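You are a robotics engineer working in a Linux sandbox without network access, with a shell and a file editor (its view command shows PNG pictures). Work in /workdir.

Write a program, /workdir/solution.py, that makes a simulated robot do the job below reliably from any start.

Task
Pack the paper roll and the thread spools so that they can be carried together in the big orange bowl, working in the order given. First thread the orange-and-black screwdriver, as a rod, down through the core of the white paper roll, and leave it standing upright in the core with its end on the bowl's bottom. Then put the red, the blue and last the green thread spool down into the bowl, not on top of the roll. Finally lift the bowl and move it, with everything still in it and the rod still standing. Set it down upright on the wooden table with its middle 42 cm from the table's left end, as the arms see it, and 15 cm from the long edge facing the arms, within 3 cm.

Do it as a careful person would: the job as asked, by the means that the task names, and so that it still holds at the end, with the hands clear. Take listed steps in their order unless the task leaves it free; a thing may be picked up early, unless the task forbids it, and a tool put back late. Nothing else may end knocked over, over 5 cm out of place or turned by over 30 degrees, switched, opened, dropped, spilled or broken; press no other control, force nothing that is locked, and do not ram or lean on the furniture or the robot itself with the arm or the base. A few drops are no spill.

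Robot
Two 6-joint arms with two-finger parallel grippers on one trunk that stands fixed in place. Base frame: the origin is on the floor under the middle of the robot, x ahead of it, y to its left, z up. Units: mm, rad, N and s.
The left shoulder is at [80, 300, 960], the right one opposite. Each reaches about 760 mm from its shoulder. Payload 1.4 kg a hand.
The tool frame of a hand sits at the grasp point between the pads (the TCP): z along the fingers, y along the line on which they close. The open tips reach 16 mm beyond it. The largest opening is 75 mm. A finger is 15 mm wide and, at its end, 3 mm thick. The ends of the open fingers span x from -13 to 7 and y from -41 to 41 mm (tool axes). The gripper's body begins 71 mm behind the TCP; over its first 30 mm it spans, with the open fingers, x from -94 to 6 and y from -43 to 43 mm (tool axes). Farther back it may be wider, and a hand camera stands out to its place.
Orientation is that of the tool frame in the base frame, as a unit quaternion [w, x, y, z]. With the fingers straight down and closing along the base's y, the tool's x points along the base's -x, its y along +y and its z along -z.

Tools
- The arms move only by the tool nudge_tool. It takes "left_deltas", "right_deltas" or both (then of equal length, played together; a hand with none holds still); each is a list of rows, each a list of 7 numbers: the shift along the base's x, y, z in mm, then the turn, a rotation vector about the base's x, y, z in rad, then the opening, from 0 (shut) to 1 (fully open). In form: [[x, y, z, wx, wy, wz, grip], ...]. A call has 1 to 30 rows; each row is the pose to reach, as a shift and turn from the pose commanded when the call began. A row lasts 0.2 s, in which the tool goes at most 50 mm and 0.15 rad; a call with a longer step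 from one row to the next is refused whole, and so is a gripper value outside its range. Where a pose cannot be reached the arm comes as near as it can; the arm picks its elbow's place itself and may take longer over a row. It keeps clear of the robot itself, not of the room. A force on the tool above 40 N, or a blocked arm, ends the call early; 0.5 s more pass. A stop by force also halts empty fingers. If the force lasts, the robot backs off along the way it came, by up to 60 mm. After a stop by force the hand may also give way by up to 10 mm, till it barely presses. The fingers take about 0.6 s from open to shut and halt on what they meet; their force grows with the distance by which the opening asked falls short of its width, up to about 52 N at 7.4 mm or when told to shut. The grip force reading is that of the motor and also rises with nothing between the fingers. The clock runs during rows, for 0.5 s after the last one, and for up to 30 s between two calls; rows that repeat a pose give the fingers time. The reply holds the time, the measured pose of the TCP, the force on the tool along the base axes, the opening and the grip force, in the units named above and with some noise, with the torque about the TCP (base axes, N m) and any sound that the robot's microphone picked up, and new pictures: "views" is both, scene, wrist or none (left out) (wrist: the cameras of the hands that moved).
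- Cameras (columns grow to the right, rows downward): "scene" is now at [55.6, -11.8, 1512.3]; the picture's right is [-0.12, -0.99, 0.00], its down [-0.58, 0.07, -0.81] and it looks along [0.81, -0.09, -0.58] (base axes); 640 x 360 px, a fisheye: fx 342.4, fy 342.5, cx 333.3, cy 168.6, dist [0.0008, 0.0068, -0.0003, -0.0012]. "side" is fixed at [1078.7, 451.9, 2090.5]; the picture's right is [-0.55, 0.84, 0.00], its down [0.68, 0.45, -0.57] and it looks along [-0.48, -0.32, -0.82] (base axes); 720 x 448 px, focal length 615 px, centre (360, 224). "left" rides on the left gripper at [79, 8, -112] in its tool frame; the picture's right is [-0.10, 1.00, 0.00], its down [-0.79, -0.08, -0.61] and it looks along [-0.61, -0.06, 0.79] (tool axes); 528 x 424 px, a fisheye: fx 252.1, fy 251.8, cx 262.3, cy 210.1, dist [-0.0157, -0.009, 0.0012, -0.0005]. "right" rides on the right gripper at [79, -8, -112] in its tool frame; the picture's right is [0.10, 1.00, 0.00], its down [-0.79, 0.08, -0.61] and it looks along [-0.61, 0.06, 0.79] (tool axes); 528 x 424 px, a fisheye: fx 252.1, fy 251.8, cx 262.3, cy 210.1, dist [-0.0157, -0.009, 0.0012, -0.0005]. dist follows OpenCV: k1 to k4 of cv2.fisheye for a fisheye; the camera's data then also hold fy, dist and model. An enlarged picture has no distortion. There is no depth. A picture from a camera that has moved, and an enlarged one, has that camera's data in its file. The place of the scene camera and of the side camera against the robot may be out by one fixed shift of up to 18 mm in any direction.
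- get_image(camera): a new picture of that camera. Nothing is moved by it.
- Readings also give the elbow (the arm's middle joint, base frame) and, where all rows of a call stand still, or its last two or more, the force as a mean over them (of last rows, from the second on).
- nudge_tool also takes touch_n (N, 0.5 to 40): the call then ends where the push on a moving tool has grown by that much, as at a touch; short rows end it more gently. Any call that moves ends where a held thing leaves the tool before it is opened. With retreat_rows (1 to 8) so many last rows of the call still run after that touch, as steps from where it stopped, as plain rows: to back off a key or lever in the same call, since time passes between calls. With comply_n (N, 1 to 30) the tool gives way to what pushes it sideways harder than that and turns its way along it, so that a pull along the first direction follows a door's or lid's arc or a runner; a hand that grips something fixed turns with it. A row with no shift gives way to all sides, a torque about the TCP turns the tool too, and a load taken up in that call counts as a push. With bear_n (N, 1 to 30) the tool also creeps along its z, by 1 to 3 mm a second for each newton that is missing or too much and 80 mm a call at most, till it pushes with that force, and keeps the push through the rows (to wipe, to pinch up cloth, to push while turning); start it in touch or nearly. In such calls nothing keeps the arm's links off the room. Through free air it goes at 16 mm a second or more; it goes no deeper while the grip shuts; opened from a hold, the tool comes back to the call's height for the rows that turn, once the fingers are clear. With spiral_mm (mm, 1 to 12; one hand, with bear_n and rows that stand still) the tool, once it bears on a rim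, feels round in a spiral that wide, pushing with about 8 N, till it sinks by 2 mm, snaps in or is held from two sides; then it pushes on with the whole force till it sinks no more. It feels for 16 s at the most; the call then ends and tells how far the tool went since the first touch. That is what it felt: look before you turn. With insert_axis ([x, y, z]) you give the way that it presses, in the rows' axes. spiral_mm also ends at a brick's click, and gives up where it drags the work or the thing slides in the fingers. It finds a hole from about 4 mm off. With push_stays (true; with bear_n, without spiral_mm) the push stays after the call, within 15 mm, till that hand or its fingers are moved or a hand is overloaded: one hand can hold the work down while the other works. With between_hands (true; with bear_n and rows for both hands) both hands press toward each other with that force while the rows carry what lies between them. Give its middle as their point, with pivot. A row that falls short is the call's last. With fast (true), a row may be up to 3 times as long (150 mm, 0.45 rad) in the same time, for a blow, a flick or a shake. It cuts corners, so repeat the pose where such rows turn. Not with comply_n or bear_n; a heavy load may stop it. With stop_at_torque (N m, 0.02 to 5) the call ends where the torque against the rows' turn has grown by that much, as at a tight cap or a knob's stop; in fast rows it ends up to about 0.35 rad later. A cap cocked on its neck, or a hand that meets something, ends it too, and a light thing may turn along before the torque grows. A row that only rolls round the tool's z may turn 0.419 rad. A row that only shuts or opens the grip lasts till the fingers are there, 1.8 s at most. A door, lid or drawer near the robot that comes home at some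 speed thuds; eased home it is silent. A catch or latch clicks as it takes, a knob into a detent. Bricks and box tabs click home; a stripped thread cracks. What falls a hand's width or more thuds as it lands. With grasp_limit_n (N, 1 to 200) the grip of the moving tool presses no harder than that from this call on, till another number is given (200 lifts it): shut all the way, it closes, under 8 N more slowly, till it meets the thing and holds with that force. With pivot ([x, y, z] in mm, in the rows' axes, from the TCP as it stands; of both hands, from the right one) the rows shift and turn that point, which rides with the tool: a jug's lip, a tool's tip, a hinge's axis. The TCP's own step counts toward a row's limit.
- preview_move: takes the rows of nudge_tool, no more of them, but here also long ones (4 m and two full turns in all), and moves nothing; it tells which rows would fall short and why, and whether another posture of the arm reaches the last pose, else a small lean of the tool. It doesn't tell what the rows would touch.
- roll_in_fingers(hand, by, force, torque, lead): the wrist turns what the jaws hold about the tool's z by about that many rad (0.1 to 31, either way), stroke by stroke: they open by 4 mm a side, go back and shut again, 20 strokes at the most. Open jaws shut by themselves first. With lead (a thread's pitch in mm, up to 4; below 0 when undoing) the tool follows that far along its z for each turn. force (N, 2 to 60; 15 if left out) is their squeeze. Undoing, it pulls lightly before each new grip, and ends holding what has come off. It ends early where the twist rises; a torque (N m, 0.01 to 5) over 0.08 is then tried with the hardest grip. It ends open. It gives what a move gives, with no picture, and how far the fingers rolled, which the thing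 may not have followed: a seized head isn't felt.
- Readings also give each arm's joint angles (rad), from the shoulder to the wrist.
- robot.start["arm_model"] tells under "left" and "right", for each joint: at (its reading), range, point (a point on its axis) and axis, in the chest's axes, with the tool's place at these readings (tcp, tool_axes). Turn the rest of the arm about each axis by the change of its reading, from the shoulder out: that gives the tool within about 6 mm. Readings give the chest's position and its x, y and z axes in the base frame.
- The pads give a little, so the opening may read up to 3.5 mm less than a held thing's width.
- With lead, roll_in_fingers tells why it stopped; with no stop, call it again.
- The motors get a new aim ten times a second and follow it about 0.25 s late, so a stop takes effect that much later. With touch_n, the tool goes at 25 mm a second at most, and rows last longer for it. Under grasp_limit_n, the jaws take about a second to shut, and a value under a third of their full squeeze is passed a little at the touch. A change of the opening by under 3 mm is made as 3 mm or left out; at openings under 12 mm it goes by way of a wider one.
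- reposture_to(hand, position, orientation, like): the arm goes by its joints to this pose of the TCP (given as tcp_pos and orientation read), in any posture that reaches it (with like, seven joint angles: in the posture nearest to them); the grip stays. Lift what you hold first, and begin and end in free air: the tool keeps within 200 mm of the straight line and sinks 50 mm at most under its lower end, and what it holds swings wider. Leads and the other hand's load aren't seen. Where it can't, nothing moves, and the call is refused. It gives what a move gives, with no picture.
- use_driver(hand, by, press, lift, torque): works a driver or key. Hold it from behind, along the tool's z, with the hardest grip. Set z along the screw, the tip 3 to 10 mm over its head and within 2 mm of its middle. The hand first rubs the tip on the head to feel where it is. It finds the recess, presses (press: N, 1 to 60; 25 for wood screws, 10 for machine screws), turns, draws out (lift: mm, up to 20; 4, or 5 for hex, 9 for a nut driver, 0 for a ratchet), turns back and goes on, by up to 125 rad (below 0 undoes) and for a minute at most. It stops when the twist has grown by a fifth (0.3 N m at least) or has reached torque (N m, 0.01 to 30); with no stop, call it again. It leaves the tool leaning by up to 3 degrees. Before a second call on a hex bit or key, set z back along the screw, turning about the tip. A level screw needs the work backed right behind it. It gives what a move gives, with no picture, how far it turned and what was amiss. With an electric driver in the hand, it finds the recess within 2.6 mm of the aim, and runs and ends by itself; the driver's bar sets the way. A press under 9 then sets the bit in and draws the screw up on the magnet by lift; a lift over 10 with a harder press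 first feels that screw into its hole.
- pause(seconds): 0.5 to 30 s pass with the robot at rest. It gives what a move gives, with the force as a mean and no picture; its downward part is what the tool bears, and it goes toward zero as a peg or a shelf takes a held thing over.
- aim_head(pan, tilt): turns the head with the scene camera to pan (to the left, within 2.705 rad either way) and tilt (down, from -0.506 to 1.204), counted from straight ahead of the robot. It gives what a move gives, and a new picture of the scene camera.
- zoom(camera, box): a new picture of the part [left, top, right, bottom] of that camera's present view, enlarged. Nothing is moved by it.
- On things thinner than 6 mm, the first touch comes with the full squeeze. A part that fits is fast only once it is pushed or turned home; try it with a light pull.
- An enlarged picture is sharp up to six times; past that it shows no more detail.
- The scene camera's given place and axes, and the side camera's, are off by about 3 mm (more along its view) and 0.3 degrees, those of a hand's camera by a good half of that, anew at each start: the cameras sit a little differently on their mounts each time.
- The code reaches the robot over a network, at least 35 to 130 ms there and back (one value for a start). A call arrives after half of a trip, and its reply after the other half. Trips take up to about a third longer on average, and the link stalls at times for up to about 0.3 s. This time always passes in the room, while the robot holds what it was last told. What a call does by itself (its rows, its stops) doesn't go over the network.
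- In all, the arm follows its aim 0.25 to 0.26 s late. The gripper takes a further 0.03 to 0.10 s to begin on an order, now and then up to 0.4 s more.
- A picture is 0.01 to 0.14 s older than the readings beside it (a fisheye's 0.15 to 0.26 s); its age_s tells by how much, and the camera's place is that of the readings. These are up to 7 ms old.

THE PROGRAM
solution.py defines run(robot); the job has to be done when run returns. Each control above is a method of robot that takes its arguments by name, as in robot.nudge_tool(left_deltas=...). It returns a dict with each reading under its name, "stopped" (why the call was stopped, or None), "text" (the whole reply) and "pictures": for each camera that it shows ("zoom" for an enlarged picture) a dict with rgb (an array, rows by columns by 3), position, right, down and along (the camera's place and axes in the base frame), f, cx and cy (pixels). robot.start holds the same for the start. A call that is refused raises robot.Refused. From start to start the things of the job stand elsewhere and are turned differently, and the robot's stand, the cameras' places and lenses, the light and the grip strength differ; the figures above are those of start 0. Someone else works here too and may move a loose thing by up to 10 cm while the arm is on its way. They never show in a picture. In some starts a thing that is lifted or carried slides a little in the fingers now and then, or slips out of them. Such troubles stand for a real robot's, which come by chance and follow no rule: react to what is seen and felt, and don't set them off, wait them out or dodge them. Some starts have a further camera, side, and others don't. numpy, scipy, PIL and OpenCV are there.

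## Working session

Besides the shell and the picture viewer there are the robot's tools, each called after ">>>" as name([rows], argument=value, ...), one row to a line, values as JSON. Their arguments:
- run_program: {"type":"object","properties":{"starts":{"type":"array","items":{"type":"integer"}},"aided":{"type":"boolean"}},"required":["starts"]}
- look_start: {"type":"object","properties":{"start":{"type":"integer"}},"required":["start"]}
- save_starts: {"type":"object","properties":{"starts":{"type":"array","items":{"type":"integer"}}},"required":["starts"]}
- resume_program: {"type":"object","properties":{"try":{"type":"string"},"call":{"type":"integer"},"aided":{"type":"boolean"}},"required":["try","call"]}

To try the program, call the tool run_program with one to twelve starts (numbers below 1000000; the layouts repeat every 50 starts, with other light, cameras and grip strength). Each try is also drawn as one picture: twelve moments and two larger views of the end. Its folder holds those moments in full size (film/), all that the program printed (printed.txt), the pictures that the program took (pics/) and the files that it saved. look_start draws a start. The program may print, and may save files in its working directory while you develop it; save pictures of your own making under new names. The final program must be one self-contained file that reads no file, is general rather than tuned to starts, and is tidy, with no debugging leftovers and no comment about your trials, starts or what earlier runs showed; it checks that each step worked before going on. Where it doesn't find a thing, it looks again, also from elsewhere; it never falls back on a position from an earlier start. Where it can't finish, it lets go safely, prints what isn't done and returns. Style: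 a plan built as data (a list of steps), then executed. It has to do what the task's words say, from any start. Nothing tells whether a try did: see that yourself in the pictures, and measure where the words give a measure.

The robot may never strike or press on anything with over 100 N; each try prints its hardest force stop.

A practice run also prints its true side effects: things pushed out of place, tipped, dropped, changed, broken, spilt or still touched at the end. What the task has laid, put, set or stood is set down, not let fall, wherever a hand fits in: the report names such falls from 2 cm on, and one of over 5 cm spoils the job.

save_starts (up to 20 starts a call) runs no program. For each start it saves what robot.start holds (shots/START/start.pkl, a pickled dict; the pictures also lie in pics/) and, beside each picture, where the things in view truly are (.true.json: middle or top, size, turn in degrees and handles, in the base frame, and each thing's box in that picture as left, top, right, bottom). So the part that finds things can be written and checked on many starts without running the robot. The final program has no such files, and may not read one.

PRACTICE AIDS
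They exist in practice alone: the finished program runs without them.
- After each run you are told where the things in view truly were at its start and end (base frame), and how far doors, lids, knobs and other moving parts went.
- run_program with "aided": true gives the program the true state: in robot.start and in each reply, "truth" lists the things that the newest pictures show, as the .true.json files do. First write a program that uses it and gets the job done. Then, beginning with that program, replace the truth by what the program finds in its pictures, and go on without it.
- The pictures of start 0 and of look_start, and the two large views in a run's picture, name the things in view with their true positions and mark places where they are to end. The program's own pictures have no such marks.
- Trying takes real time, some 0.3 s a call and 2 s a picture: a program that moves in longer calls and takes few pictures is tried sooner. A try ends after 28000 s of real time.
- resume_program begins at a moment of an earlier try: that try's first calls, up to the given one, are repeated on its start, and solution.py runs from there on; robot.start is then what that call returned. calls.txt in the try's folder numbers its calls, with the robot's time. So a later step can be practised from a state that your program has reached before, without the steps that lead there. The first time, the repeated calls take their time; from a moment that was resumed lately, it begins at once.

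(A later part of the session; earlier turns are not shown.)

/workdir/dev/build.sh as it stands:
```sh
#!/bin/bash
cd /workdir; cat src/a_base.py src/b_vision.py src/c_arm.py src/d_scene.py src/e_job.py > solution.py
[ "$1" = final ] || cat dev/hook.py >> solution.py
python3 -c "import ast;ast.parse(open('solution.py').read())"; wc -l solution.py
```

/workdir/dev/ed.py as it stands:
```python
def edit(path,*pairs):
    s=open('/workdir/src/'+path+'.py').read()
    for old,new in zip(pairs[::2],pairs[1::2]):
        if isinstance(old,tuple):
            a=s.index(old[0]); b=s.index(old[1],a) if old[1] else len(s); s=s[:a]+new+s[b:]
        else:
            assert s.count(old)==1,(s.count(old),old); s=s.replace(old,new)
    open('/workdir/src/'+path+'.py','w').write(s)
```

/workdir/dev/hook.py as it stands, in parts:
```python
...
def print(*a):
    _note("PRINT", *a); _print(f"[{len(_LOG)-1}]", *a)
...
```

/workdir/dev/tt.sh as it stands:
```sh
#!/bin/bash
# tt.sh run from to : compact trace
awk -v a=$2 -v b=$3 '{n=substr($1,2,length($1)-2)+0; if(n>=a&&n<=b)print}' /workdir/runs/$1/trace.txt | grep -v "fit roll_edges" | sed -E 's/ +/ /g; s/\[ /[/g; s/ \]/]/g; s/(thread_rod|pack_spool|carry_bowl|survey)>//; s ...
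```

```bash
cd /workdir; python3 - <<'E'
import sys; sys.path.insert(0,'dev')
from ed import edit
edit('d_scene', """        laid, again = laid[np.isfinite(again)], again[np.isfinite(again)] + 1
""", """        usable = np.isfinite(again) | (np.arange(len(again)) == 0)
        laid, again = laid[usable], again[usable] + 1
""")
E
dev/build.sh; python3 -c "import scipy,numpy,cv2;print(scipy.__version__,numpy.__version__,cv2.__version__)"; cat src/b_vision.py
```

```text
1995 solution.py
1.16.1 2.3.5 4.12.0
# ---------------------------------------------------------------- pictures

def ratio(first, second):
    return np.log((first + 12) / (second + 12))


def light(channel):
    return np.log(channel + 40)


def whiteness(green, blue):
    return (green + blue) / max(np.percentile(green + blue, 90), 1)


# For each kind of edge the channels, of which one at least is higher inside it than outside.
EDGE_KINDS = {
    "orange": lambda r, g, b: [ratio(r, g), ratio(g, b) * ramp(np.mean(r > 245), 0, 0.2)],
    "grey": lambda r, g, b: [ratio(b, r)],
    "dark": lambda r, g, b: [-light(g)],
    "pale": lambda r, g, b: [light(b)],
    "either": lambda r, g, b: [light(g), -light(g)],
    "white": lambda r, g, b: [whiteness(g, b)],
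    "black": lambda r, g, b: [-whiteness(g, b)],
}


class View:
    """A picture with its camera."""

    def __init__(self, picture):
        self.camera = Pose(picture["position"],
                           np.array([picture[k] for k in ("right", "down", "along")], float).T)
        self.focal = np.array([picture["f"], picture.get("fy", picture["f"])])
        self.centre = np.array([picture["cx"], picture["cy"]])
        self.fisheye = picture["dist"] if picture.get("model") == "fisheye" else None
        self.size = np.array(picture["rgb"].shape[1::-1])
        self.hidden = np.zeros(self.size[::-1], np.uint8)
        self.maps = {}
        self.rgb = cv2.GaussianBlur(picture["rgb"].astype(np.float32), (0, 0), 0.7)

    def map(self, name):
        """The picture's channels in which an edge of that kind may show."""
        if name not in self.maps:
            channels = EDGE_KINDS[name](*np.moveaxis(self.rgb, -1, 0))
            self.maps[name] = np.stack(channels, -1).astype(np.float32)
        return self.maps[name]

    def taken_from(self, camera):
        other = copy.copy(self)
        other.camera = camera
        return other

    def hiding(self, clouds):
        """The same picture, less what lies behind these convex clouds of points."""
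        other = copy.copy(self)
        other.hidden = self.hidden.copy()
        for cloud in clouds:
            pixels = self.project(cloud[self.camera.local(cloud)[:, 2] > 30])
            if len(pixels) > 2:
                hull = cv2.convexHull(np.clip(pixels, -5000, 5000).astype(np.int32))
                cv2.fillConvexPoly(other.hidden, hull, 1)
        return other

    @property
    def eye(self):
        return self.camera.position

    def project(self, points):
        local = self.camera.local(points)
        if self.fisheye is None:
            return self.centre + self.focal * local[..., :2] / np.maximum(local[..., 2:], 1e-3)
        angle = np.arctan2(norm(local[..., :2]), local[..., 2])
        bent = angle * np.polyval([*self.fisheye[::-1], 1], np.minimum(angle, 1.6) ** 2)
        return self.centre + self.focal * times(bent, unit(local[..., :2]))

    def shows(self, pixels, border=3):
        inside = ((pixels > border) & (pixels < self.size - border)).all(-1)
        return inside & (self.sample(self.hidden, pixels) == 0)

    def resolves(self, pixels):
        """Which pixels show, and not in the midst of glare."""
        darkest = cv2.erode(self.rgb[..., 1], np.ones((5, 5)))
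        return self.shows(pixels) & (self.sample(darkest, pixels) < 242)

    def pixels_per_mm(self, point):
        return self.focal[0] / norm(point - self.eye)

    @staticmethod
    def sample(image, pixels):
        rows = (pixels.reshape(-1, pixels.shape[-2], 2) - 0.5).astype(np.float32)
        values = cv2.remap(image, rows, None, cv2.INTER_LINEAR, borderMode=cv2.BORDER_REPLICATE)
        return values.reshape(pixels.shape[:-1] + image.shape[2:])

    def tints(self, points):
        """log(red / green), log(blue / green) and log(green) at points of the room."""
        red, green, blue = np.moveaxis(np.log(self.sample(self.rgb, self.project(points)) + 8), -1, 0)
        return np.stack([red - green, blue - green, green], -1)


def plane_grid(x_range, y_range, height, step):
    x, y = np.meshgrid(np.arange(*x_range, step), np.arange(*y_range, step), indexing="ij")
    return np.stack([x, y, np.full_like(x, height)], -1)


# An edge is (kind, points, outward normals).
# The functions below give them in the thing's own frame, for an eye in that frame.

def outline(profile, eye, count):
    """Evenly spaced points on the silhouette of a convex body of revolution."""
    points = solid(profile)
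    local = (points - eye) @ axes_along(points.mean(0) - eye)
    image = local[:, :2] / local[:, 2:]
    hull = cv2.convexHull(image.astype(np.float32), returnPoints=False)[:, 0]
    hull = np.r_[hull, hull[0]]
    run = np.r_[0, np.cumsum(norm(np.diff(image[hull], axis=0)))]
    wanted = (np.arange(count) + 0.5) * run[-1] / count
    side = np.searchsorted(run, wanted) - 1
    start, stop = points[hull[side]], points[hull[side + 1]]
    rim = start + times((wanted - run[side]) / (run[side + 1] - run[side]), stop - start)
    normals = unit(np.cross(stop - start, rim - eye))
    return rim, times(np.sign(((rim - points.mean(0)) * normals).sum(1)), normals)


def flanks(profile, eye, count):
    """The two long sides of a body of revolution."""
    heights = np.linspace(profile[0][0] + 2, profile[-1][0] - 2, count)
    radii = np.interp(heights, *np.transpose(profile))
    side = unit(np.cross(UP, eye))
    points = np.concatenate([times(heights, UP) + times(sign * radii, side) for sign in (1, -1)])
    return points, np.repeat([side, -side], count, axis=0)


def front_arc(height, radius, outward, eye, count, width=1.0):
    """The part of a ring round the axis that faces the eye."""
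    radial = heading(bearing(eye) + np.linspace(-width, width, count))
    points = height * UP + radius * radial
    normals = unit(np.cross(np.cross(UP, radial), points - eye))
    return points, times(np.sign(outward * normals[:, 2]), normals)


def roll_edges(eye):
    return [("white", *outline([(ROLL_TOP, ROLL_RADIUS)], eye, 60)),
            ("black", *outline([(ROLL_TOP, CORE_RADIUS)], eye, 24))]


def bowl_edges(eye):
    return [("orange", *outline(BOWL_OUTSIDE, eye, 130))]


def spool_edges(eye):
    body = [(5 - SPOOL_BODY_HALF, SPOOL_BODY_RADIUS), (SPOOL_BODY_HALF - 5, SPOOL_BODY_RADIUS)]
    edges = [("dark", *flanks(body, eye, 8))]
    for end in (1, -1):
        radius = SPOOL_RADIUS if end * eye[2] > SPOOL_BODY_HALF else SPOOL_BODY_RADIUS
        edges.append(("dark", *front_arc(end * SPOOL_BODY_HALF, radius, end, eye, 8, 0.8)))
    cap = [(np.copysign(h, eye[2]), SPOOL_RADIUS) for h in (SPOOL_BODY_HALF, SPOOL_HALF)]
    return edges + [("pale", *outline(cap, eye, 16))]


def handle_edges(eye):
    points, normals = outline(np.r_[ROD_GRIP[1:], ROD_BUTT], eye, 40)
    butt = points[:, 2] > ROD_GRIP[-1, 0] + 1
    return [("grey", *flanks(ROD_GRIP, eye, 14)),
            ("orange", *flanks(ROD_KNOB[1:], eye, 5)),
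            ("orange", points[butt], normals[butt]),
            ("grey", *front_arc(*ROD_GRIP[0], -1, eye, 8)),
            ("grey", *front_arc(*ROD_GRIP[-1], 1, eye, 8))]


def rod_edges(eye):
    """Those of the handle, and those of the shaft that the handle doesn't hide."""
    edges = handle_edges(eye)
    for kind, points, normals in (("dark", *outline(ROD_BIT, eye, 14)),
                                  ("either", *flanks(ROD_SHAFT, eye, 12))):
        sight_lines = points + times(np.linspace(20, 180, 17)[:, None], unit(eye - points))
        open_to = SHAPES["screwdriver"].distance(sight_lines).min(0) > 0
        edges.append((kind, points[open_to], normals[open_to]))
    return edges


def caps_edges(eye):
    """A spool's flanges, of which only the nearer shows from along its axis."""
    ends = (1, -1) if abs(unit(eye)[2]) < 0.6 else (np.sign(eye[2]),)
    return [("pale", *outline([(end * h, SPOOL_RADIUS) for h in (SPOOL_BODY_HALF, SPOOL_HALF)], eye, 24))
            for end in ends]


def placed_edges(edges, pose, view):
    return [(name, pose.carry(points), normals @ pose.axes.T)
            for name, points, normals in edges(pose.local(view.eye)) if len(points)]


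def edge_pixels(view, points, normals):
    pixels = view.project(points)
    return pixels, unit(view.project(points + 0.3 * normals) - pixels)


def best_shift(view, edges, reach, steps=14, cap=0.3):
    """The shift of the edges in the picture (pixels) that suits it best, and its score."""
    line = np.linspace(-reach, reach, 2 * steps + 1)
    shifts = combinations(line, line).T[:, None]
    gap = max(1.4 * reach / steps, 1.5)
    contrasts = []
    for name, points, normals in edges:
        pixels, outward = edge_pixels(view, points, normals)
        inside, outside = (view.sample(view.map(name), pixels + shifts + side * gap * outward)
                           for side in (-1, 1))
        contrasts.append(np.clip((inside - outside).max(-1), -cap, cap) * view.shows(pixels + shifts))
    scores = np.concatenate(contrasts, 1).mean(1) / cap
    return shifts[scores.argmax(), 0], scores.max()


def snap(view, edges, reach):
    """For each edge point the picture's own edge near it, as (point, pixel, normal, found)."""
    blur = max(1.0, reach / 8)
    offsets = np.arange(-reach - 3 * blur, reach + 3 * blur, 0.5)
    weights = np.exp(-0.5 * (offsets / reach) ** 2) * (abs(offsets) <= reach)
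    matches = []
    for name, points, normals in edges:
        pixels, outward = edge_pixels(view, points, normals)
        across = view.sample(view.map(name), pixels[:, None] + times(offsets, outward[:, None]))
        drop = (-2 * blur * ndimage.gaussian_filter1d(across, 2 * blur, axis=1, order=1)).max(-1)
        peak = np.clip((drop * weights).argmax(1), 1, len(offsets) - 2)
        before, top, after = (drop[np.arange(len(peak)), peak + k] for k in (-1, 0, 1))
        fine = np.clip(0.5 * (before - after) / np.minimum(before - 2 * top + after, -1e-9), -1, 1)
        found = pixels + times(offsets[peak] + 0.5 * fine, outward)
        matches.append((points, found, outward, (top > 0.02) & view.shows(found)))
    return [np.concatenate(column) for column in zip(*matches)]


def solve(residual, x, mean, information, scale, noise):
    """Robust least squares with a Gaussian prior; gives the estimate and its information."""
    for _ in range(3):
        r = residual(x)
        jacobian = np.stack([residual(x + step) - r for step in 1e-4 * np.eye(len(x))], 1) / 1e-4
        weighted = jacobian.T / (1 + (r / scale) ** 2) / noise ** 2
        total = weighted @ jacobian + information
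        x = x - np.linalg.solve(total, weighted @ r + information @ (x - mean))
    return x, total


def fit_edges(model, edges, mean, covariance, reach, noise=1.5):
    """Fit a model, which turns numbers into a view and a thing's pose, to the picture's edges.

    reach (mm) is how far off the edges may be at first. Gives the numbers, their covariance
    and the share of the edge points in sight that the picture bears out.
    """
    information = np.linalg.inv(covariance)

    def pixels(x, points):
        view, pose = model(x)
        return view.project(pose.carry(points))

    view, pose = model(mean)
    placed = placed_edges(edges, pose, view)
    points = np.concatenate([edge[1] for edge in placed])
    scale = view.pixels_per_mm(points.mean(0))
    own, wanted = pose.local(points), view.project(points) + best_shift(view, placed, reach * scale)[0]
    x, total = solve(lambda x: (pixels(x, own) - wanted).ravel(),
                     mean, mean, information, 1e3, 4 * scale)

    def residual(x):
        return ((pixels(x, own) - found) * outward).sum(1)

    fine = max(2.5, 1.2 * scale)
    for band in (max(reach * scale / 3, 2 * fine), max(reach * scale / 6, 1.5 * fine), fine, fine):
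        view, pose = model(x)
        points, found, outward, good = snap(view, placed_edges(edges, pose, view), band)
        own, found, outward = pose.local(points[good]), found[good], outward[good]
        x, total = solve(residual, x, mean, information, band / 4, noise * max(scale, 1))
    shown = max(view.resolves(view.project(points)).sum(), 0.4 * len(points), good.sum())
    return x, np.linalg.inv(total), (abs(residual(x)) < 0.55 * fine).sum() / shown


def spread(shift, turned=0.0):
    """The covariance of a pose that may be off by so much along and about the axes."""
    return np.diag((np.r_[np.broadcast_to(shift, 3), np.broadcast_to(turned, 3)] + 1e-4) ** 2)


def fit_thing(view, pose, edges, covariance, reach):
    """The thing's pose as the picture shows it, and how well the picture bears it out."""
    x, _, support = fit_edges(lambda x: (view, pose.nudged(x)), edges, np.zeros(6), covariance, reach)
    return pose.nudged(x), support


def fit_in_views(views, pose, edges, covariance, reach):
    """As fit_thing, from several pictures."""
    x, supports = np.zeros(6), []
    for view in views:
        *fit, support = fit_edges(lambda x: (view, pose.nudged(x)), edges, x, covariance, reach)
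        supports.append(support)
        if support > 0.35:
            x, covariance = fit
    return pose.nudged(x), np.mean(supports)


def likeness(view, pose, edges, reach):
    """A quick score for the thing being within reach (mm) of this pose."""
    return best_shift(view, placed_edges(edges, pose, view), reach * view.pixels_per_mm(pose.position),
                      steps=int(np.clip(reach, 5, 10)), cap=0.4)[1]


# ---------------------------------------------------------------- finding things

@dataclass
class Table:
    corner: np.ndarray      # of the top, where the front edge meets the left end
    inward: np.ndarray      # from the front edge
    rightward: np.ndarray   # from the left end

    @property
    def height(self):
        return self.corner[2]

    def inset(self, points):
        """How far points lie inside the front edge and the left end."""
        return np.minimum((points - self.corner) @ self.inward,
                          (points - self.corner) @ self.rightward)

    def grid(self, above, step, insets=(-75, 430)):
        return plane_grid(self.corner[0] + insets, (-800.0, self.corner[1]), self.height + above, step)

    def tint(self, view):
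        points = self.grid(0, 12, (0, 280))
        tints = view.tints(points)[view.shows(view.project(points))]
        return np.median(tints, 0) if len(tints) else np.zeros(3)


def peaks(score, count, apart):
    """Indices of the highest local maxima."""
    where = np.argwhere(score == ndimage.maximum_filter(score, apart))
    return [tuple(i) for i in where[np.argsort(-score[tuple(where.T)])[:count]]]


def bowl_candidates(view, height):
    """Where the picture is orange and suggests the bowl's outline, the likeliest first."""
    grid = plane_grid((250.0, 900.0), (-600.0, 600.0), height + 65, 5)
    orange = view.tints(grid)[..., 0]
    orange = ramp(orange - np.median(orange), 0.15, 0.35) * view.shows(view.project(grid))
    orange = ndimage.gaussian_filter(orange, 14)
    feet = grid[::8, ::8][orange[::8, ::8] > 0.4 * orange.max()] - 65 * UP
    return sorted(map(Pose, feet), key=lambda foot: -likeness(view, foot, filled_bowl_edges(), 30))[:3]


def filled_bowl_edges(roll_offset=np.zeros(3)):
    def edges(eye):
        return bowl_edges(eye) + [(name, points + roll_offset, normals)
                                  for name, points, normals in roll_edges(eye - roll_offset)]
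    return edges


def strongest_border(view, starts, along, outward, depths):
    """The straight edge of the wood beyond starts: a point on it, its normal and its strength.

    depths are how far below the top the borders lie that show at this edge.
    """
    distances = np.arange(0.0, 900.0, 2.0)
    slopes = np.linspace(-0.1, 0.1, 41)
    shifts = np.rint(np.multiply.outer(slopes, (starts - starts.mean(0)) @ along) / 2).astype(int)
    columns = np.clip(shifts[..., None] + np.arange(len(distances)), 0, len(distances) - 1)
    scores = 1.0
    for depth in depths:
        points = starts[:, None] + times(distances, outward) - depth * UP
        change = ndimage.gaussian_filter1d(view.tints(points), 1.2, axis=1, order=1)
        drop = np.clip(-change[..., 0], 0, None) + 0.3 * abs(change[..., 2])
        drop = np.minimum(drop, 0.05) * view.shows(view.project(points))
        scores = scores * drop[np.arange(len(starts))[:, None], columns].mean(1) ** (1 / len(depths))
    best = scores.max(0)
    first = np.argmax(best > 0.75 * best.max())
    nearest = first + best[first:first + 8].argmax()
    slope = slopes[scores[:, nearest].argmax()]
    return starts.mean(0) + distances[nearest] * outward, unit(outward - slope * along), best[nearest]


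def find_table(view, foot):
    """The table's corner, from its front edge before the bowl and its left end beside it."""
    starts = foot + times(np.arange(-400.0, 300.0, 10.0), Y) - 60 * X
    front, forward, front_score = strongest_border(view, starts, Y, -X, (0, TABLE_THICK))
    starts = front + times(np.arange(15.0, 260.0, 5.0), X) + (foot[1] + 200 - front[1]) * Y
    left, _, left_score = strongest_border(view, starts, X, Y, (0,))
    leftward = np.cross(forward, UP)
    corner = front + ((left - front) @ leftward) * leftward
    return Table(corner, -forward, -leftward), min(front_score, left_score)


def in_sight(view, bowl, points):
    """Which points are in the picture and not hidden by the bowl."""
    return view.hiding([bowl.carry(solid(BOWL_OUTSIDE + (0, 3)))]).shows(view.project(points))


def lying_rod(place, direction, height):
    """The screwdriver on the table, with its handle at place and its butt toward direction."""
    return Pose(flat(place) + (height + ROD_REST) * UP,
                axes_along(heading(direction) + ROD_DROOP * UP, UP))


def grip_like(tint):
    """How well a tint, less that of the table, suits the screwdriver's black grip."""
    return ramp(-tint[..., 2], 0.2, 0.6) * ramp(tint[..., 1] - tint[..., 0], 0.05, 0.25)


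def rod_candidates(view, table, bowl):
    """Where a dark grip, an orange knob and a thin shaft line up."""
    step = 3.0
    grid = table.grid(ROD_REST, step)
    tint = view.tints(grid) - table.tint(view)
    light = tint[..., 2] - ndimage.median_filter(tint[..., 2], 9)
    maps = {
        "grip": grip_like(tint),
        "knob": ramp(tint[..., 0], 0.04, 0.2),
        "thin": ramp(abs(light), 0.03, 0.25),
    }
    # Stripes along the screwdriver: map, from, to, nearest to and farthest from its axis, weight.
    stripes = [("grip", -23, 30, 0, 9, 1.0), ("grip", -28, 35, 27, 33, -0.7),
               ("knob", -49, -31, 0, 8, 0.7), ("knob", -52, -28, 24, 30, -0.7),
               ("knob", 37, 48, 0, 8, 0.2),
               ("thin", -153, -65, 0, 4, 0.8), ("thin", -153, -65, 14, 20, -0.8)]
    seen = in_sight(view, bowl, grid)
    offsets = plane_grid((-165.0, 166.0), (-165.0, 166.0), 0.0, step)
    directions = all_round(72)
    scores = np.zeros((len(directions), *grid.shape[:2]), np.float32)
    for score, direction in zip(scores, directions):
        along, across = offsets @ heading(direction), abs(offsets @ heading(direction + np.pi / 2))
        for name, image in maps.items():
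            masks = [(weight, (along >= a) & (along <= b) & (across >= c) & (across <= d))
                     for part, a, b, c, d, weight in stripes if part == name]
            kernel = sum(weight * mask / mask.sum() for weight, mask in masks)
            score += cv2.filter2D(image * seen, -1, kernel, borderType=cv2.BORDER_CONSTANT)
    best = scores.max(0)
    return [lying_rod(grid[i], directions[scores[:, i[0], i[1]].argmax()], table.height)
            for i in peaks(best, 3, 15) if best[i] > 1.4]


def tint_along(view, thing, heights, radius):
    """The tint of the side that a body of revolution turns to the camera."""
    eye = thing.local(view.eye)
    points = np.concatenate([front_arc(h, radius, 1, eye, 5, 0.6)[0] for h in heights])
    return np.median(view.tints(thing.carry(points)), 0)


def find_rod(view, table, bowl):
    """The screwdriver lying on the table, or None."""
    for guess in rod_candidates(view, table, bowl):
        rod, support = fit_thing(view, guess, rod_edges, spread((20, 20, 1), (0, 0, 0.15)), 12)
        grip, knob = (tint_along(view, rod, heights, 13) - table.tint(view)
                      for heights in ((-15, 0, 15), (-44, -38, -33)))
        if support > 0.3 and grip[2] < -0.4 and knob[0] > 0.1 and table.inset(rod.position) > -30:
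            return rod
    return None


def find_fallen_rod(views, table, bowl):
    """The screwdriver however it rests in or on the bowl, from views from several sides, or None."""
    grid = bowl.position + [plane_grid((-160, 161), (-160, 161), h, 8.0) for h in range(24, 200, 8)]
    grip = np.mean([grip_like(view.tints(grid) - table.tint(view)) * view.shows(view.project(grid))
                    for view in views], 0)
    grip = ndimage.gaussian_filter(grip, 1.2) - 0.7 * ndimage.gaussian_filter(grip, 4)
    around, slope = combinations(all_round(18), np.linspace(-1.2, 1.2, 9))
    axes = axes_along(times(np.cos(slope), heading(around)) + times(np.sin(slope), UP))
    guesses = [Pose(grid[index] - 4 * each[:, 2], each) for index in peaks(grip, 2, 5) for each in axes]
    guesses.sort(key=lambda rod: -sum(likeness(view, rod, rod_edges, 6) for view in views))
    fits = []
    for rod in guesses[:6]:
        for reach in (10, 5):
            rod, support = fit_in_views(views, rod, rod_edges, spread(reach, reach / 60), reach)
        fits.append((rod, support))
    rod, support = max(fits, key=lambda fit: fit[1])
    return rod if support > 0.35 else None


def thread_colour(view, spool, table):
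    """The name of the thread's colour, or None where it is no thread."""
    tint = tint_along(view, spool, (-6, 0, 4), SPOOL_BODY_RADIUS) - table.tint(view)
    name = min(THREADS, key=lambda colour: norm(tint[:2] - THREADS[colour]))
    return name if norm(tint[:2] - THREADS[name]) < 0.5 and tint[2] < -0.25 else None


def spool_candidates(view, table, bowl, colour):
    """Small dark patches of about that colour."""
    grid = table.grid(SPOOL_RADIUS + 3, 3.0)
    tint = view.tints(grid) - table.tint(view)
    distances = {name: norm(tint[..., :2] - mean) for name, mean in THREADS.items()}
    like = ramp(-tint[..., 2], 0.2, 0.7) * ramp(-distances[colour], -0.55, -0.25)
    like *= distances[colour] <= np.min(list(distances.values()), 0)
    score = ndimage.gaussian_filter(like, 2) - 1.5 * ndimage.gaussian_filter(like, 8)
    score[~in_sight(view, bowl, grid)] = 0
    return [grid[i] for i in peaks(score, 5, 11) if score[i] > 0.1]


def fit_spool(view, near, height):
    """The spool near a point, standing or lying, and how well the picture bears it out."""
    ray = unit(near - view.eye)

    def guess(above, axis):
        return Pose(near + ray * (height + above - near[2]) / ray[2], axes_along(axis))

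    lying = max((guess(SPOOL_RADIUS, heading(a)) for a in all_round(24)[:12]),
                key=lambda spool: likeness(view, spool, spool_edges, 14))
    fits = [fit_thing(view, guess(SPOOL_HALF, UP), spool_edges, spread((20, 20, 1)), 14),
            fit_thing(view, lying, spool_edges, spread((20, 20, 1), (0, 0, 0.3)), 14)]
    return max(fits, key=lambda fit: fit[1])


def find_spool(view, table, bowl, colour):
    """The spool of that colour on the table, or None."""
    fits = [fit_spool(view, near, table.height) for near in spool_candidates(view, table, bowl, colour)]
    fits = [(spool, support) for spool, support in fits
            if support > 0.6 and thread_colour(view, spool, table) == colour]
    return max(fits, key=lambda fit: fit[1])[0] if fits else None


def find_standing_rod(view, roll):
    """The screwdriver as it leans in the roll's core with its tip on the bowl's bottom, or None."""
    def standing(direction, lean):
        axis = unit(UP + lean * heading(direction))
        at_mouth = roll.at(ROLL_TOP) + min(90 * lean, CORE_RADIUS - 3) * heading(direction)
        return Pose(at_mouth + (-ROD_TIP - CORE_DEPTH / axis[2]) * axis, axes_along(axis))

    guesses = [standing(0, 0)] + [standing(*how) for how in itertools.product(all_round(10), (0.14, 0.27))]
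    guesses.sort(key=lambda rod: -likeness(view, rod, handle_edges, 6))
    rod, support = max((fit_thing(view, guess, handle_edges, spread((6, 6, 1.5), (0.08, 0.08, 0)), 6)
                        for guess in guesses[:3]), key=lambda fit: fit[1])
    at_mouth = roll.local(rod.at(ROD_TIP + CORE_DEPTH))
    return rod if support > 0.35 and norm(at_mouth[:2]) < CORE_RADIUS + 6 else None


def spools_in_gap(view, bowl):
    """The spools that show between the roll and the bowl's wall, standing or lying."""
    view = view.hiding([bowl.carry(solid([(ROLL_TOP, ROLL_RADIUS + 2)]))])
    around = all_round(36)
    spools = []
    for height, axes in ((GAP_STANDING, np.eye(3)), (GAP_LYING, axes_along(heading(around + np.pi / 2)))):
        guesses = bowl @ Pose(GAP_RADIUS * heading(around) + height * UP, axes)
        scores = np.array([likeness(view, guesses[i], caps_edges, 7) for i in range(len(around))])
        for index in np.argsort(-scores)[:np.sum(scores > 0.4)]:
            if likeness(view, guesses[index], caps_edges, 7) > 0.35:
                spool, support = fit_thing(view, guesses[index], caps_edges, spread(5, 0.15), 7)
                if support > 0.6 and all(norm(spool.position - s.position) > 22 for s in spools):
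                    spools.append(spool)
                    view = view.hiding([spool.carry(SPOOL.skin)])
    return spools
```

>>> run_program(starts=[30,33,37])

```text
start 30: the program ran to its end; ended at 394 s after 206 calls; force stops 0; side effects: none; picture: runs/018_start30/film.png
truly, at the start (base frame, mm): cross screwdriver middle [558.0, -315.0, 915.0], turned -151.0 degrees; mixbowl top [550.0, -89.0, 907.0], turned 90.0 degrees; red thread spool middle [649.0, 360.0, 922.0], turned 23.0 degrees; plastic bowl middle [550.0, -89.0, 951.0], turned 90.0 degrees; blue thread spool middle [446.0, 248.0, 922.0], turned -24.0 degrees; green thread spool middle [519.0, 188.0, 922.0], turned -110.0 degrees; table edge top [535.0, -450.0, 900.0], turned 90.0 degrees; toilet roll middle [550.0, -89.0, 956.0], turned 90.0 degrees
truly, at the end (base frame, mm): cross screwdriver middle [561.0, 84.0, 1007.0], turned -176.0 degrees; mixbowl top [549.0, 78.0, 907.0], turned 89.0 degrees; red thread spool middle [499.0, 121.0, 951.0], turned -30.0 degrees; plastic bowl middle [549.0, 78.0, 951.0], turned 89.0 degrees; blue thread spool middle [483.0, 89.0, 952.0], turned 32.0 degrees; green thread spool middle [528.0, 142.0, 953.0], turned -91.0 degrees; table edge top [535.0, -450.0, 900.0], turned 90.0 degrees
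truly, parts that move: frother button slides from 0 (shut) to 3 (open) mm: -0 at the start, -0 to -0 on the way, -0 at the end
[39] stand the screwdriver in the roll's core: it is no longer where it was
[206] Done.

start 33: the program ran to its end; ended at 365 s after 196 calls; force stops 0; side effects: none; picture: runs/018_start33/film.png
truly, at the start (base frame, mm): cross screwdriver middle [494.0, -391.0, 915.0], turned -82.0 degrees; mixbowl top [500.0, -91.0, 907.0], turned 90.0 degrees; red thread spool middle [569.0, 287.0, 922.0], turned -54.0 degrees; plastic bowl middle [500.0, -91.0, 951.0], turned 90.0 degrees; blue thread spool middle [423.0, 160.0, 922.0], turned -147.0 degrees; green thread spool middle [418.0, 85.0, 922.0], turned 175.0 degrees; table edge top [485.0, -450.0, 900.0], turned 90.0 degrees; water jug middle [718.0, 320.0, 980.0], turned -95.0 degrees; lettuce leaf middle [700.0, 149.0, 915.0], turned 94.0 degrees; toilet roll middle [500.0, -91.0, 956.0], turned 90.0 degrees; whole milk bottle middle [690.0, -521.0, 994.0], turned -90.0 degrees
truly, at the end (base frame, mm): cross screwdriver middle [513.0, 78.0, 1007.0], turned 159.0 degrees; mixbowl top [499.0, 82.0, 907.0], turned 91.0 degrees; red thread spool middle [447.0, 123.0, 951.0], turned -67.0 degrees; plastic bowl middle [499.0, 82.0, 951.0], turned 91.0 degrees; blue thread spool middle [432.0, 77.0, 954.0], turned -70.0 degrees; green thread spool middle [484.0, 147.0, 953.0], turned -154.0 degrees; table edge top [485.0, -450.0, 900.0], turned 90.0 degrees; lid middle [690.0, -521.0, 1083.0], turned -90.0 degrees
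[46] stand the screwdriver in the roll's core: stopped in row 6 (right hand): the held thing left the tool; the commanded pose is now the measured one
[196] Done.

start 37: the program ran to its end; ended at 384 s after 202 calls; force stops 0; side effects: none; picture: runs/018_start37/film.png
truly, at the start (base frame, mm): cross screwdriver middle [541.0, -313.0, 915.0], turned -105.0 degrees; mixbowl top [550.0, -47.0, 907.0], turned 90.0 degrees; red thread spool middle [559.0, 271.0, 922.0], turned 150.0 degrees; plastic bowl middle [550.0, -47.0, 951.0], turned 90.0 degrees; blue thread spool middle [512.0, 99.0, 922.0], turned -70.0 degrees; green thread spool middle [488.0, 276.0, 922.0], turned -179.0 degrees; table edge top [535.0, -500.0, 900.0], turned 90.0 degrees; toilet roll middle [550.0, -47.0, 956.0], turned 90.0 degrees
truly, at the end (base frame, mm): cross screwdriver middle [566.0, 27.0, 1008.0], turned -173.0 degrees; mixbowl top [552.0, 30.0, 907.0], turned 88.0 degrees; red thread spool middle [499.0, 70.0, 952.0], turned 107.0 degrees; plastic bowl middle [552.0, 30.0, 951.0], turned 88.0 degrees; blue thread spool middle [536.0, 94.0, 953.0], turned -60.0 degrees; green thread spool middle [485.0, 28.0, 954.0], turned -103.0 degrees; table edge top [535.0, -500.0, 900.0], turned 90.0 degrees
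[88] put the red spool into the bowl: it is no longer where it was
[202] Done.
```

```bash
cd /workdir; ls runs | tail -5; dev/tt.sh 018_start33 36 75 170
```

```text
017_start38
017_start39
018_start30
018_start33
018_start37
[36] find_rod>look_around>outlooks zoom scene 
[36] fit rod_edges 0.72 moved [2.7 2.1 0.] at [479.2 -338.9 919.1]
[37] take>travel r:30 p[458.2 -368.5 982.5] F[-6.1 -2. -2.2] w55.9 
[38] take>travel r:5 p[468.4 -343.2 977.4] F[-4.2 -1.9 -2.3] w55.9 
[39] take zoom right 
[39] fit rod_edges 0.62 moved [6.7 1.5 0.8] at [481.8 -338.5 919.1]
[40] take>descend r:6 p[479.3 -344.8 950.4] F[-0.7 1. 1.7] w55.9 miss [-1.6 0. 0.7] 
[41] take zoom right 
[41] fit rod_edges 0.73 moved [0.3 -1.8 0.] at [482.1 -339.6 919.1]
[42] take>descend r:4 p[484.5 -345.8 935.4] F[0. 1. 1.2] w55.9 miss [2. 0.6 -0.3] 
[43] take>descend r:3 p[483. -347.4 924.5] F[0.1 0.4 2.8] w55.9 miss [-0.5 -1.2 -1.3] 
[44] take>descend r:2 p[483.6 -345.9 919.2] F[-6. -0.2 -1.6] w55.9 miss [-0.5 0.2 -0.7] 
[45] take>fingers r:2 p[484.5 -345.5 919.5] F[-5. -1.6 -0.4] w33.3 
[46] take r:6 p[483.7 -344.3 977.7] F[0.4 0.5 -0.5] w0.0 miss [-0.8 1.2 -1.8] stopped in row 6 (right hand): the held thing left the tool; the commanded pose is now the m
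[46] PRINT stand the screwdriver in the roll's core: stopped in row 6 (right hand): the held thing left the tool; the commanded pose is now the measured one
[47] recover>fingers r:2 p[483.7 -344.3 977.8] F[0.2 -0.5 -0.1] w36.0 
[48] recover>travel r:30 p[258.1 -533.7 1049.7] F[1.5 -0.2 0.8] w36.0 
[49] recover>travel r:5 p[244.9 -536.3 1056.2] F[2. -1.7 2.3] w36.0 
[50] find_rod>look_around>find_bowl>bowl_near zoom scene 
[50] fit edges 0.72 moved [0. -0. 0.] at [494.3 -90.6 903.6]
[50] fit edges 0.71 moved [-0. 0. -0.] at [494.3 -90.6 903.6]
[51] find_rod>look_around>outlooks zoom scene 
[52] find_rod>look_around>outlooks zoom scene 
[52] fit rod_edges 0.56 moved [1.6 2.4 -0.1] at [478.1 -335.6 919.]
[53] take>travel r:30 p[468.8 -362.6 985.1] F[-8.4 -1.9 -2.4] w55.9 
[54] take>travel r:5 p[481.1 -339.7 978.5] F[-7.9 -2.2 -2.5] w55.9 
[55] take zoom right 
[55] fit rod_edges 0.67 moved [2.8 1.9 -0.8] at [479.9 -334.4 918.9]
[56] take>descend r:6 p[484.6 -340.8 946.] F[4.4 1.1 0.8] w55.9 miss [1.6 -0.5 -0.8] 
[57] take zoom right 
[57] fit rod_edges 0.76 moved [0.8 -0.6 0.1] at [480.4 -334.8 918.9]
[58] take>descend r:3 p[481.7 -340.6 931.1] F[6.4 1.9 0.3] w55.9 miss [-1.9 0.3 -1.9] 
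[59] take>descend r:3 p[483.3 -341.5 923.] F[-4.8 -1.5 -0.8] w55.9 miss [-0.3 -0.6 0.] 
[60] take>descend r:2 p[483.5 -339.7 919.9] F[-2.3 -1.2 -0.3] w55.9 miss [-0.1 1.2 2.9] 
[61] take>fingers r:2 p[484.9 -339.7 919.9] F[-2.5 -1.8 0.3] w32.9 
[62] take r:6 p[482.7 -338.2 970.] F[0.9 -0.6 -3.3] w32.9 miss [-2.2 1.4 -10.1] 
[63] insert_rod>travel r:30 p[511.2 -127.5 1184.2] F[3. 0.8 0.5] w32.9 
[64] insert_rod>travel r:6 p[499.8 -87.4 1188.5] F[1.7 0.7 -1.2] w32.9 
[65] insert_rod>face_rod>look_from>travel l:24 p[457.1 89.6 1122.5] F[-7.2 0.3 -4.6] w75.0 
[66] insert_rod>face_rod>sight_bowl>sees_bowl get_image left 
[66] fit edges 0.92 moved [-3.8 -3.8 -0.4] at [494.2 -90.7 903.5]
[67] insert_rod zoom scene 
[68] insert_rod zoom left 
[68] fit rod_edges 0.33 moved [0.1 0.2 -0.] at [496.6 -87.2 1197.1]
[68] fit rod_edges 0.60 moved [0.5 0.6 -1.5] at [497. -86.8 1195.6]
[68] fit rod_edges 0.31 moved [0.2 0.7 -0.] at [505.5 -89.3 1193.3]
[68] fit rod_edges 0.59 moved [-4.7 -2.2 0.7] at [500.6 -92.2 1194.]
[69] insert_rod>descend r:5 p[499.7 -92.4 1170.1] F[2.2 3.7 2.4] w32.9 miss [0.9 -1.3 3.1] 
[70] insert_rod>descend r:6 p[498.9 -92.5 1142.4] F[2.3 4.6 2.8] w32.9 miss [-1. -0.9 -0.6] 
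[71] insert_rod>descend r:6 p[500.4 -93.6 1108.6] F[4.9 7.2 3.9] w32.9 miss [-0.2 -1.7 -1.5] 
[72] insert_rod>descend r:6 p[500.3 -91.5 1083.5] F[2.5 2.7 1.5] w32.9 miss [-0.2 0.4 3.4] 
[73] insert_rod>descend r:5 p[499.6 -91.7 1060.5] F[1.4 1.1 -0.4] w32.9 miss [-0.4 0.2 -2.7] 
[74] insert_rod>descend r:3 p[500.1 -91.4 1057.1] F[2.7 3.9 2.8] w32.9 miss [0.5 0.3 4.8] 
[75] insert_rod>sight_bowl>sees_bowl get_image left 
[75] fit edges 0.89 moved [0.9 0.3 -0.4] at [494.5 -90.5 903.5]
```

View /workdir/runs/018_start30/film.png

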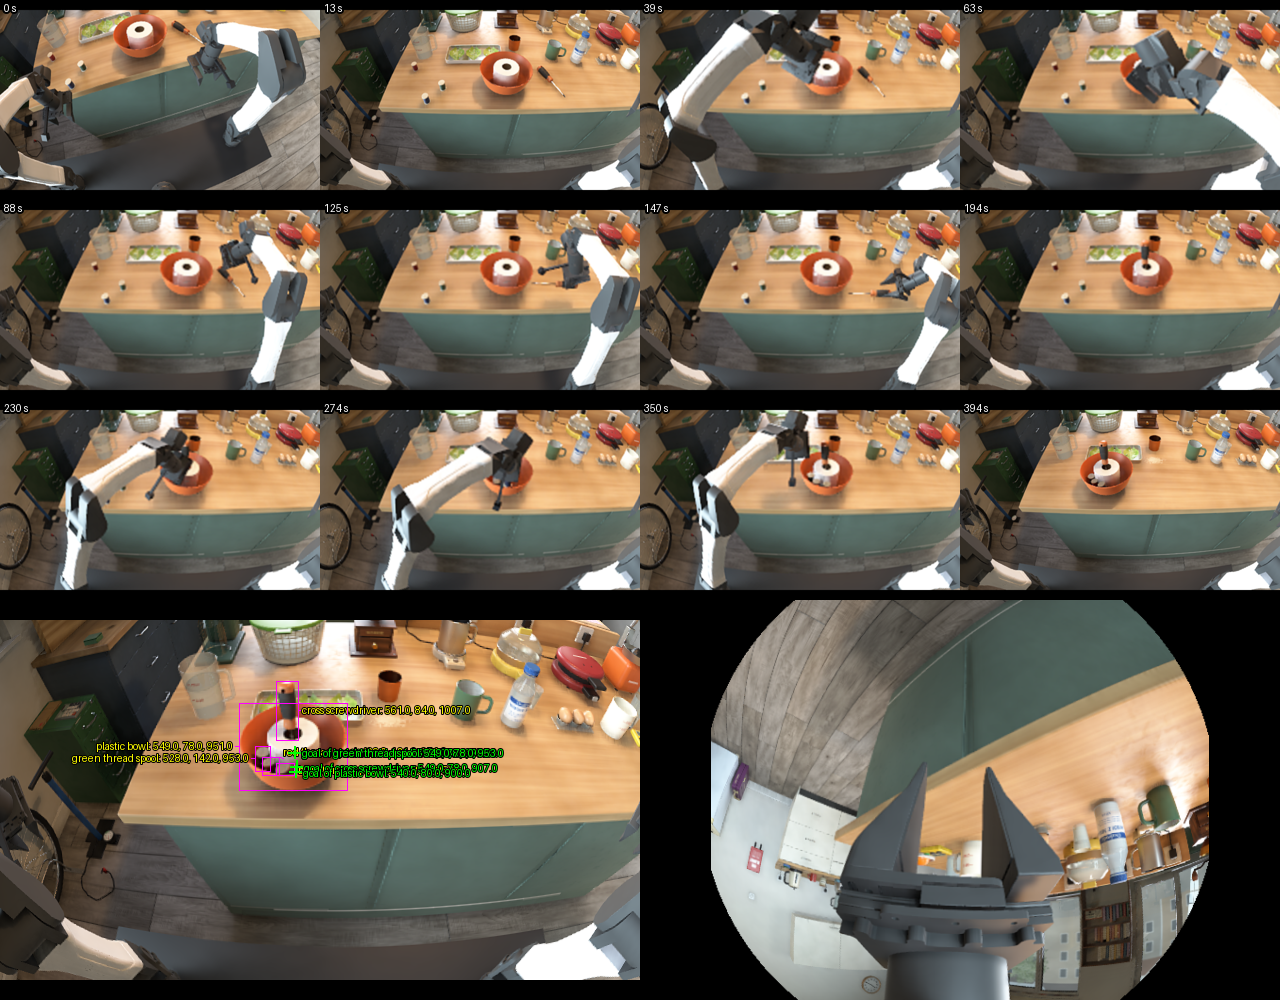

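```bash
cd /workdir; grep -n PRINT runs/017_start37/trace.txt | head -3; dev/tt.sh 017_start37 42 60 150; echo; grep -n PRINT runs/017_start33/trace.txt | head -3; sed -n 44,56p runs/017_start37/calls.txt | cut -c1-120
```

```text
100:[65] PRINT stand the screwdriver in the roll's core: stopped in row 27 (right hand): the held thing left the tool; the commanded pose is now the measured one
128:[85] PRINT stand the screwdriver in the roll's core: the screwdriver is not to be seen
156:[105] PRINT stand the screwdriver in the roll's core: the screwdriver is not to be seen
[42] attempt>take_rod>take>fingers r:2 p[559.4 -261.7 916.8] F[-1.2 -0.9 0.4] w32.8 
[43] attempt>take_rod>take r:6 p[557.6 -262.1 971.8] F[-3.5 1.1 -1.1] w32.8 miss [-2.6 -0.2 -4.9] 
[44] attempt>take_rod>lay_down>travel r:5 p[503.2 -327.4 975.1] F[0.9 -0.2 -1.3] w32.8 
[45] attempt>take_rod>lay_down>descend r:6 p[505.4 -328.4 946.5] F[3.1 0.5 0.5] w32.8 miss [1.2 -1. 2.9] 
[46] attempt>take_rod>lay_down>descend r:4 p[503.6 -327.2 930.8] F[-1.2 0.2 0.4] w32.8 miss [-0.4 0.1 2.2] 
[47] attempt>take_rod>lay_down>descend r:3 p[504.2 -327. 922.1] F[0.4 -0.6 -0.3] w32.8 miss [0.4 0.3 0.5] 
[48] attempt>take_rod>lay_down>descend r:2 p[503.1 -327.6 918.3] F[-5.4 3.1 0.1] w32.8 miss [-0.7 -0.3 0.8] 
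[49] attempt>take_rod>lay_down>release>fingers r:2 p[507.9 -327.6 920.4] F[1. 0.6 1.] w55.6 
[50] attempt>take_rod>lay_down>release r:9 p[496.7 -324.6 974.3] F[1.3 0.4 -1.4] w55.6 miss [-4.5 2.8 -5.5] 
[51] attempt>take_rod>look_around>park>travel r:19 p[247.2 -536.8 1065.] F[2.2 -2.3 2.3] w55.6 
[52] attempt>take_rod>look_around>find_bowl>bowl_near zoom scene 
[52] fit edges 0.76 moved [-0.2 -0.2 0.] at [543.3 -57.3 909.3]
[52] fit edges 0.75 moved [-0. 0. -0.] at [543.3 -57.3 909.3]
[53] attempt>take_rod>look_around>outlooks zoom scene 
[54] attempt>take_rod>look_around>outlooks zoom scene 
[54] fit rod_edges 0.62 moved [4. 3. 0.] at [493. -338. 924.8]
[55] attempt>take_rod>take>travel r:30 p[487.4 -336.7 980.3] F[-2.7 -1.3 1.7] w55.6 
[56] attempt>take_rod>take>travel r:2 p[492.2 -329.7 979.1] F[3.4 0.8 1.6] w55.6 
[57] attempt>take_rod>take zoom right 
[57] fit rod_edges 0.73 moved [-2.1 2.4 -1.1] at [492.1 -336.6 924.7]
[58] attempt>take_rod>take>descend r:6 p[494.2 -330.3 948.] F[-0.1 -1. 1.2] w55.6 miss [-0.8 -0.3 -0.5] 
[59] attempt>take_rod>take zoom right 
[59] fit rod_edges 0.71 moved [0.2 0.5 -0.1] at [492.2 -336.1 924.7]
[60] attempt>take_rod>take>descend r:4 p[496.4 -329.7 935.8] F[-0.5 -0.9 1.9] w55.6 miss [-0.1 -0.1 1.2] 

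76:[47] PRINT stand the screwdriver in the roll's core: stopped in row 15 (right hand): the held thing left the tool; the commanded pose is now the measured one
102:[67] PRINT stand the screwdriver in the roll's core: the screwdriver is not to be seen
128:[87] PRINT stand the screwdriver in the roll's core: the screwdriver is not to be seen
44 95.2 s nudge_tool
45 97.0 s nudge_tool
46 98.4 s nudge_tool
47 99.5 s nudge_tool
48 100.5 s nudge_tool
49 101.7 s nudge_tool
50 104.1 s nudge_tool
51 108.5 s nudge_tool
52 108.5 s zoom
53 108.7 s zoom
54 110.0 s zoom
55 117.7 s nudge_tool
56 118.7 s nudge_tool
```

```bash
cd /workdir; dev/tt.sh 017_start37 63 70 130; echo;  dev/tt.sh 017_start33 46 52 130
```

```text
[63] attempt>take_rod>take>fingers r:2 p[498.4 -330.6 920.4] F[2.5 1.3 2.9] w33.3 
[64] attempt>take_rod>take r:6 p[497.6 -330.3 975.5] F[-6.2 -2.1 -3.3] w26.8 miss [-1.6 0.2 -4.9] 
[65] attempt>insert_rod>travel r:30 p[552.6 -72.6 1181.5] F[-0.6 -0.2 -0.3] w0.0 stopped in row 27 (right hand): the held thing le
[65] PRINT stand the screwdriver in the roll's core: stopped in row 27 (right hand): the held thing left the tool; the commanded p
[66] attempt>recover>fingers r:2 p[551.7 -72.6 1183.7] F[-2.7 -1.8 -2.1] w35.9 
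[67] attempt>take_rod>look_around>park>travel r:28 p[245.2 -534.7 1057.5] F[1. 1.4 -0.9] w35.9 
[68] attempt>take_rod>look_around>find_bowl>bowl_near zoom scene 
[68] fit edges 0.64 moved [1. 0.4 -0.] at [544.3 -56.9 909.3]
[68] fit edges 0.75 moved [0.1 -0.1 0.] at [544.4 -57. 909.3]
[69] attempt>take_rod>look_around>outlooks zoom scene 
[69] fit rod_edges 0.19 moved [-18.5 -2.9 -0.1] at [764.5 -19.9 924.7]
[70] attempt>take_rod>look_around>outlooks zoom scene 

[46] attempt>take_rod>take r:6 p[483.9 -345.4 971.] F[-0.7 0.4 -3.6] w32.7 miss [-1.2 -0.1 -7.7] 
[47] attempt>insert_rod>travel r:30 p[521.4 -282.6 1084.5] F[0.3 -0.3 0.5] w0.0 stopped in row 15 (right hand): the held thing lef
[47] PRINT stand the screwdriver in the roll's core: stopped in row 15 (right hand): the held thing left the tool; the commanded p
[48] attempt>recover>fingers r:2 p[521.4 -282.8 1084.5] F[-0.4 1.1 0.8] w36.0 
[49] attempt>take_rod>look_around>park>travel r:25 p[245.5 -534.8 1060.] F[3.6 -3.3 2.5] w36.0 
[50] attempt>take_rod>look_around>find_bowl>bowl_near zoom scene 
[50] fit edges 0.71 moved [0. -0. 0.] at [494.3 -90.6 903.6]
[50] fit edges 0.71 moved [-0. 0. -0.] at [494.3 -90.6 903.6]
[51] attempt>take_rod>look_around>outlooks zoom scene 
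[52] attempt>take_rod>look_around>outlooks zoom scene 
```

>>> resume_program(try="017_start37", call=67)

```text
start 37: the program crashed; ended at 142 s after 0 calls; force stops 0; side effects: none; picture: runs/019_start37/film.png
truly, at the start (base frame, mm): cross screwdriver middle [541.0, -313.0, 915.0], turned -105.0 degrees; mixbowl top [550.0, -47.0, 907.0], turned 90.0 degrees; red thread spool middle [559.0, 271.0, 922.0], turned 150.0 degrees; plastic bowl middle [550.0, -47.0, 951.0], turned 90.0 degrees; blue thread spool middle [512.0, 99.0, 922.0], turned -70.0 degrees; green thread spool middle [488.0, 276.0, 922.0], turned -179.0 degrees; table edge top [535.0, -500.0, 900.0], turned 90.0 degrees; toilet roll middle [550.0, -47.0, 956.0], turned 90.0 degrees
truly, at the end (base frame, mm): cross screwdriver middle [613.0, -55.0, 988.0], turned -122.0 degrees; mixbowl top [551.0, -47.0, 907.0], turned 91.0 degrees; red thread spool middle [559.0, 271.0, 922.0], turned 150.0 degrees; plastic bowl middle [551.0, -47.0, 951.0], turned 91.0 degrees; blue thread spool middle [512.0, 99.0, 922.0], turned -70.0 degrees; green thread spool middle [488.0, 276.0, 922.0], turned -179.0 degrees; table edge top [535.0, -500.0, 900.0], turned 90.0 degrees
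Traceback (most recent call last):
  File "solution.py", line 1992, in run
    try: _run(_Rec(robot))
         ~~~~^^^^^^^^^^^^^
  File "solution.py", line 1931, in run
    job = Job(robot)
  File "solution.py", line 1351, in __init__
    self.arms = [Arm(name, robot.start) for name in ("left", "right")]
                 ~~~^^^^^^^^^^^^^^^^^^^
  File "solution.py", line 868, in __init__
    self.lens = View(start["pictures"][name])
                     ~~~~~~~~~~~~~~~~~^^^^^^
KeyError: 'left'
```

>>> resume_program(try="017_start33", call=49)

```text
start 33: the program crashed; ended at 105 s after 0 calls; force stops 0; side effects: none; picture: runs/020_start33/film.png
truly, at the start (base frame, mm): cross screwdriver middle [494.0, -391.0, 915.0], turned -82.0 degrees; mixbowl top [500.0, -91.0, 907.0], turned 90.0 degrees; red thread spool middle [569.0, 287.0, 922.0], turned -54.0 degrees; plastic bowl middle [500.0, -91.0, 951.0], turned 90.0 degrees; blue thread spool middle [423.0, 160.0, 922.0], turned -147.0 degrees; green thread spool middle [418.0, 85.0, 922.0], turned 175.0 degrees; table edge top [485.0, -450.0, 900.0], turned 90.0 degrees; water jug middle [718.0, 320.0, 980.0], turned -95.0 degrees; lettuce leaf middle [700.0, 149.0, 915.0], turned 94.0 degrees; toilet roll middle [500.0, -91.0, 956.0], turned 90.0 degrees; whole milk bottle middle [690.0, -521.0, 994.0], turned -90.0 degrees
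truly, at the end (base frame, mm): cross screwdriver middle [376.0, -339.0, 916.0], turned -57.0 degrees; mixbowl top [500.0, -91.0, 907.0], turned 90.0 degrees; red thread spool middle [569.0, 287.0, 922.0], turned -54.0 degrees; plastic bowl middle [500.0, -91.0, 951.0], turned 90.0 degrees; blue thread spool middle [423.0, 160.0, 922.0], turned -147.0 degrees; green thread spool middle [418.0, 85.0, 922.0], turned 175.0 degrees; table edge top [485.0, -450.0, 900.0], turned 90.0 degrees
Traceback (most recent call last):
  File "solution.py", line 1992, in run
    try: _run(_Rec(robot))
         ~~~~^^^^^^^^^^^^^
  File "solution.py", line 1931, in run
    job = Job(robot)
  File "solution.py", line 1351, in __init__
    self.arms = [Arm(name, robot.start) for name in ("left", "right")]
                 ~~~^^^^^^^^^^^^^^^^^^^
  File "solution.py", line 868, in __init__
    self.lens = View(start["pictures"][name])
                     ~~~~~~~~~~~~~~~~~^^^^^^
KeyError: 'left'
```

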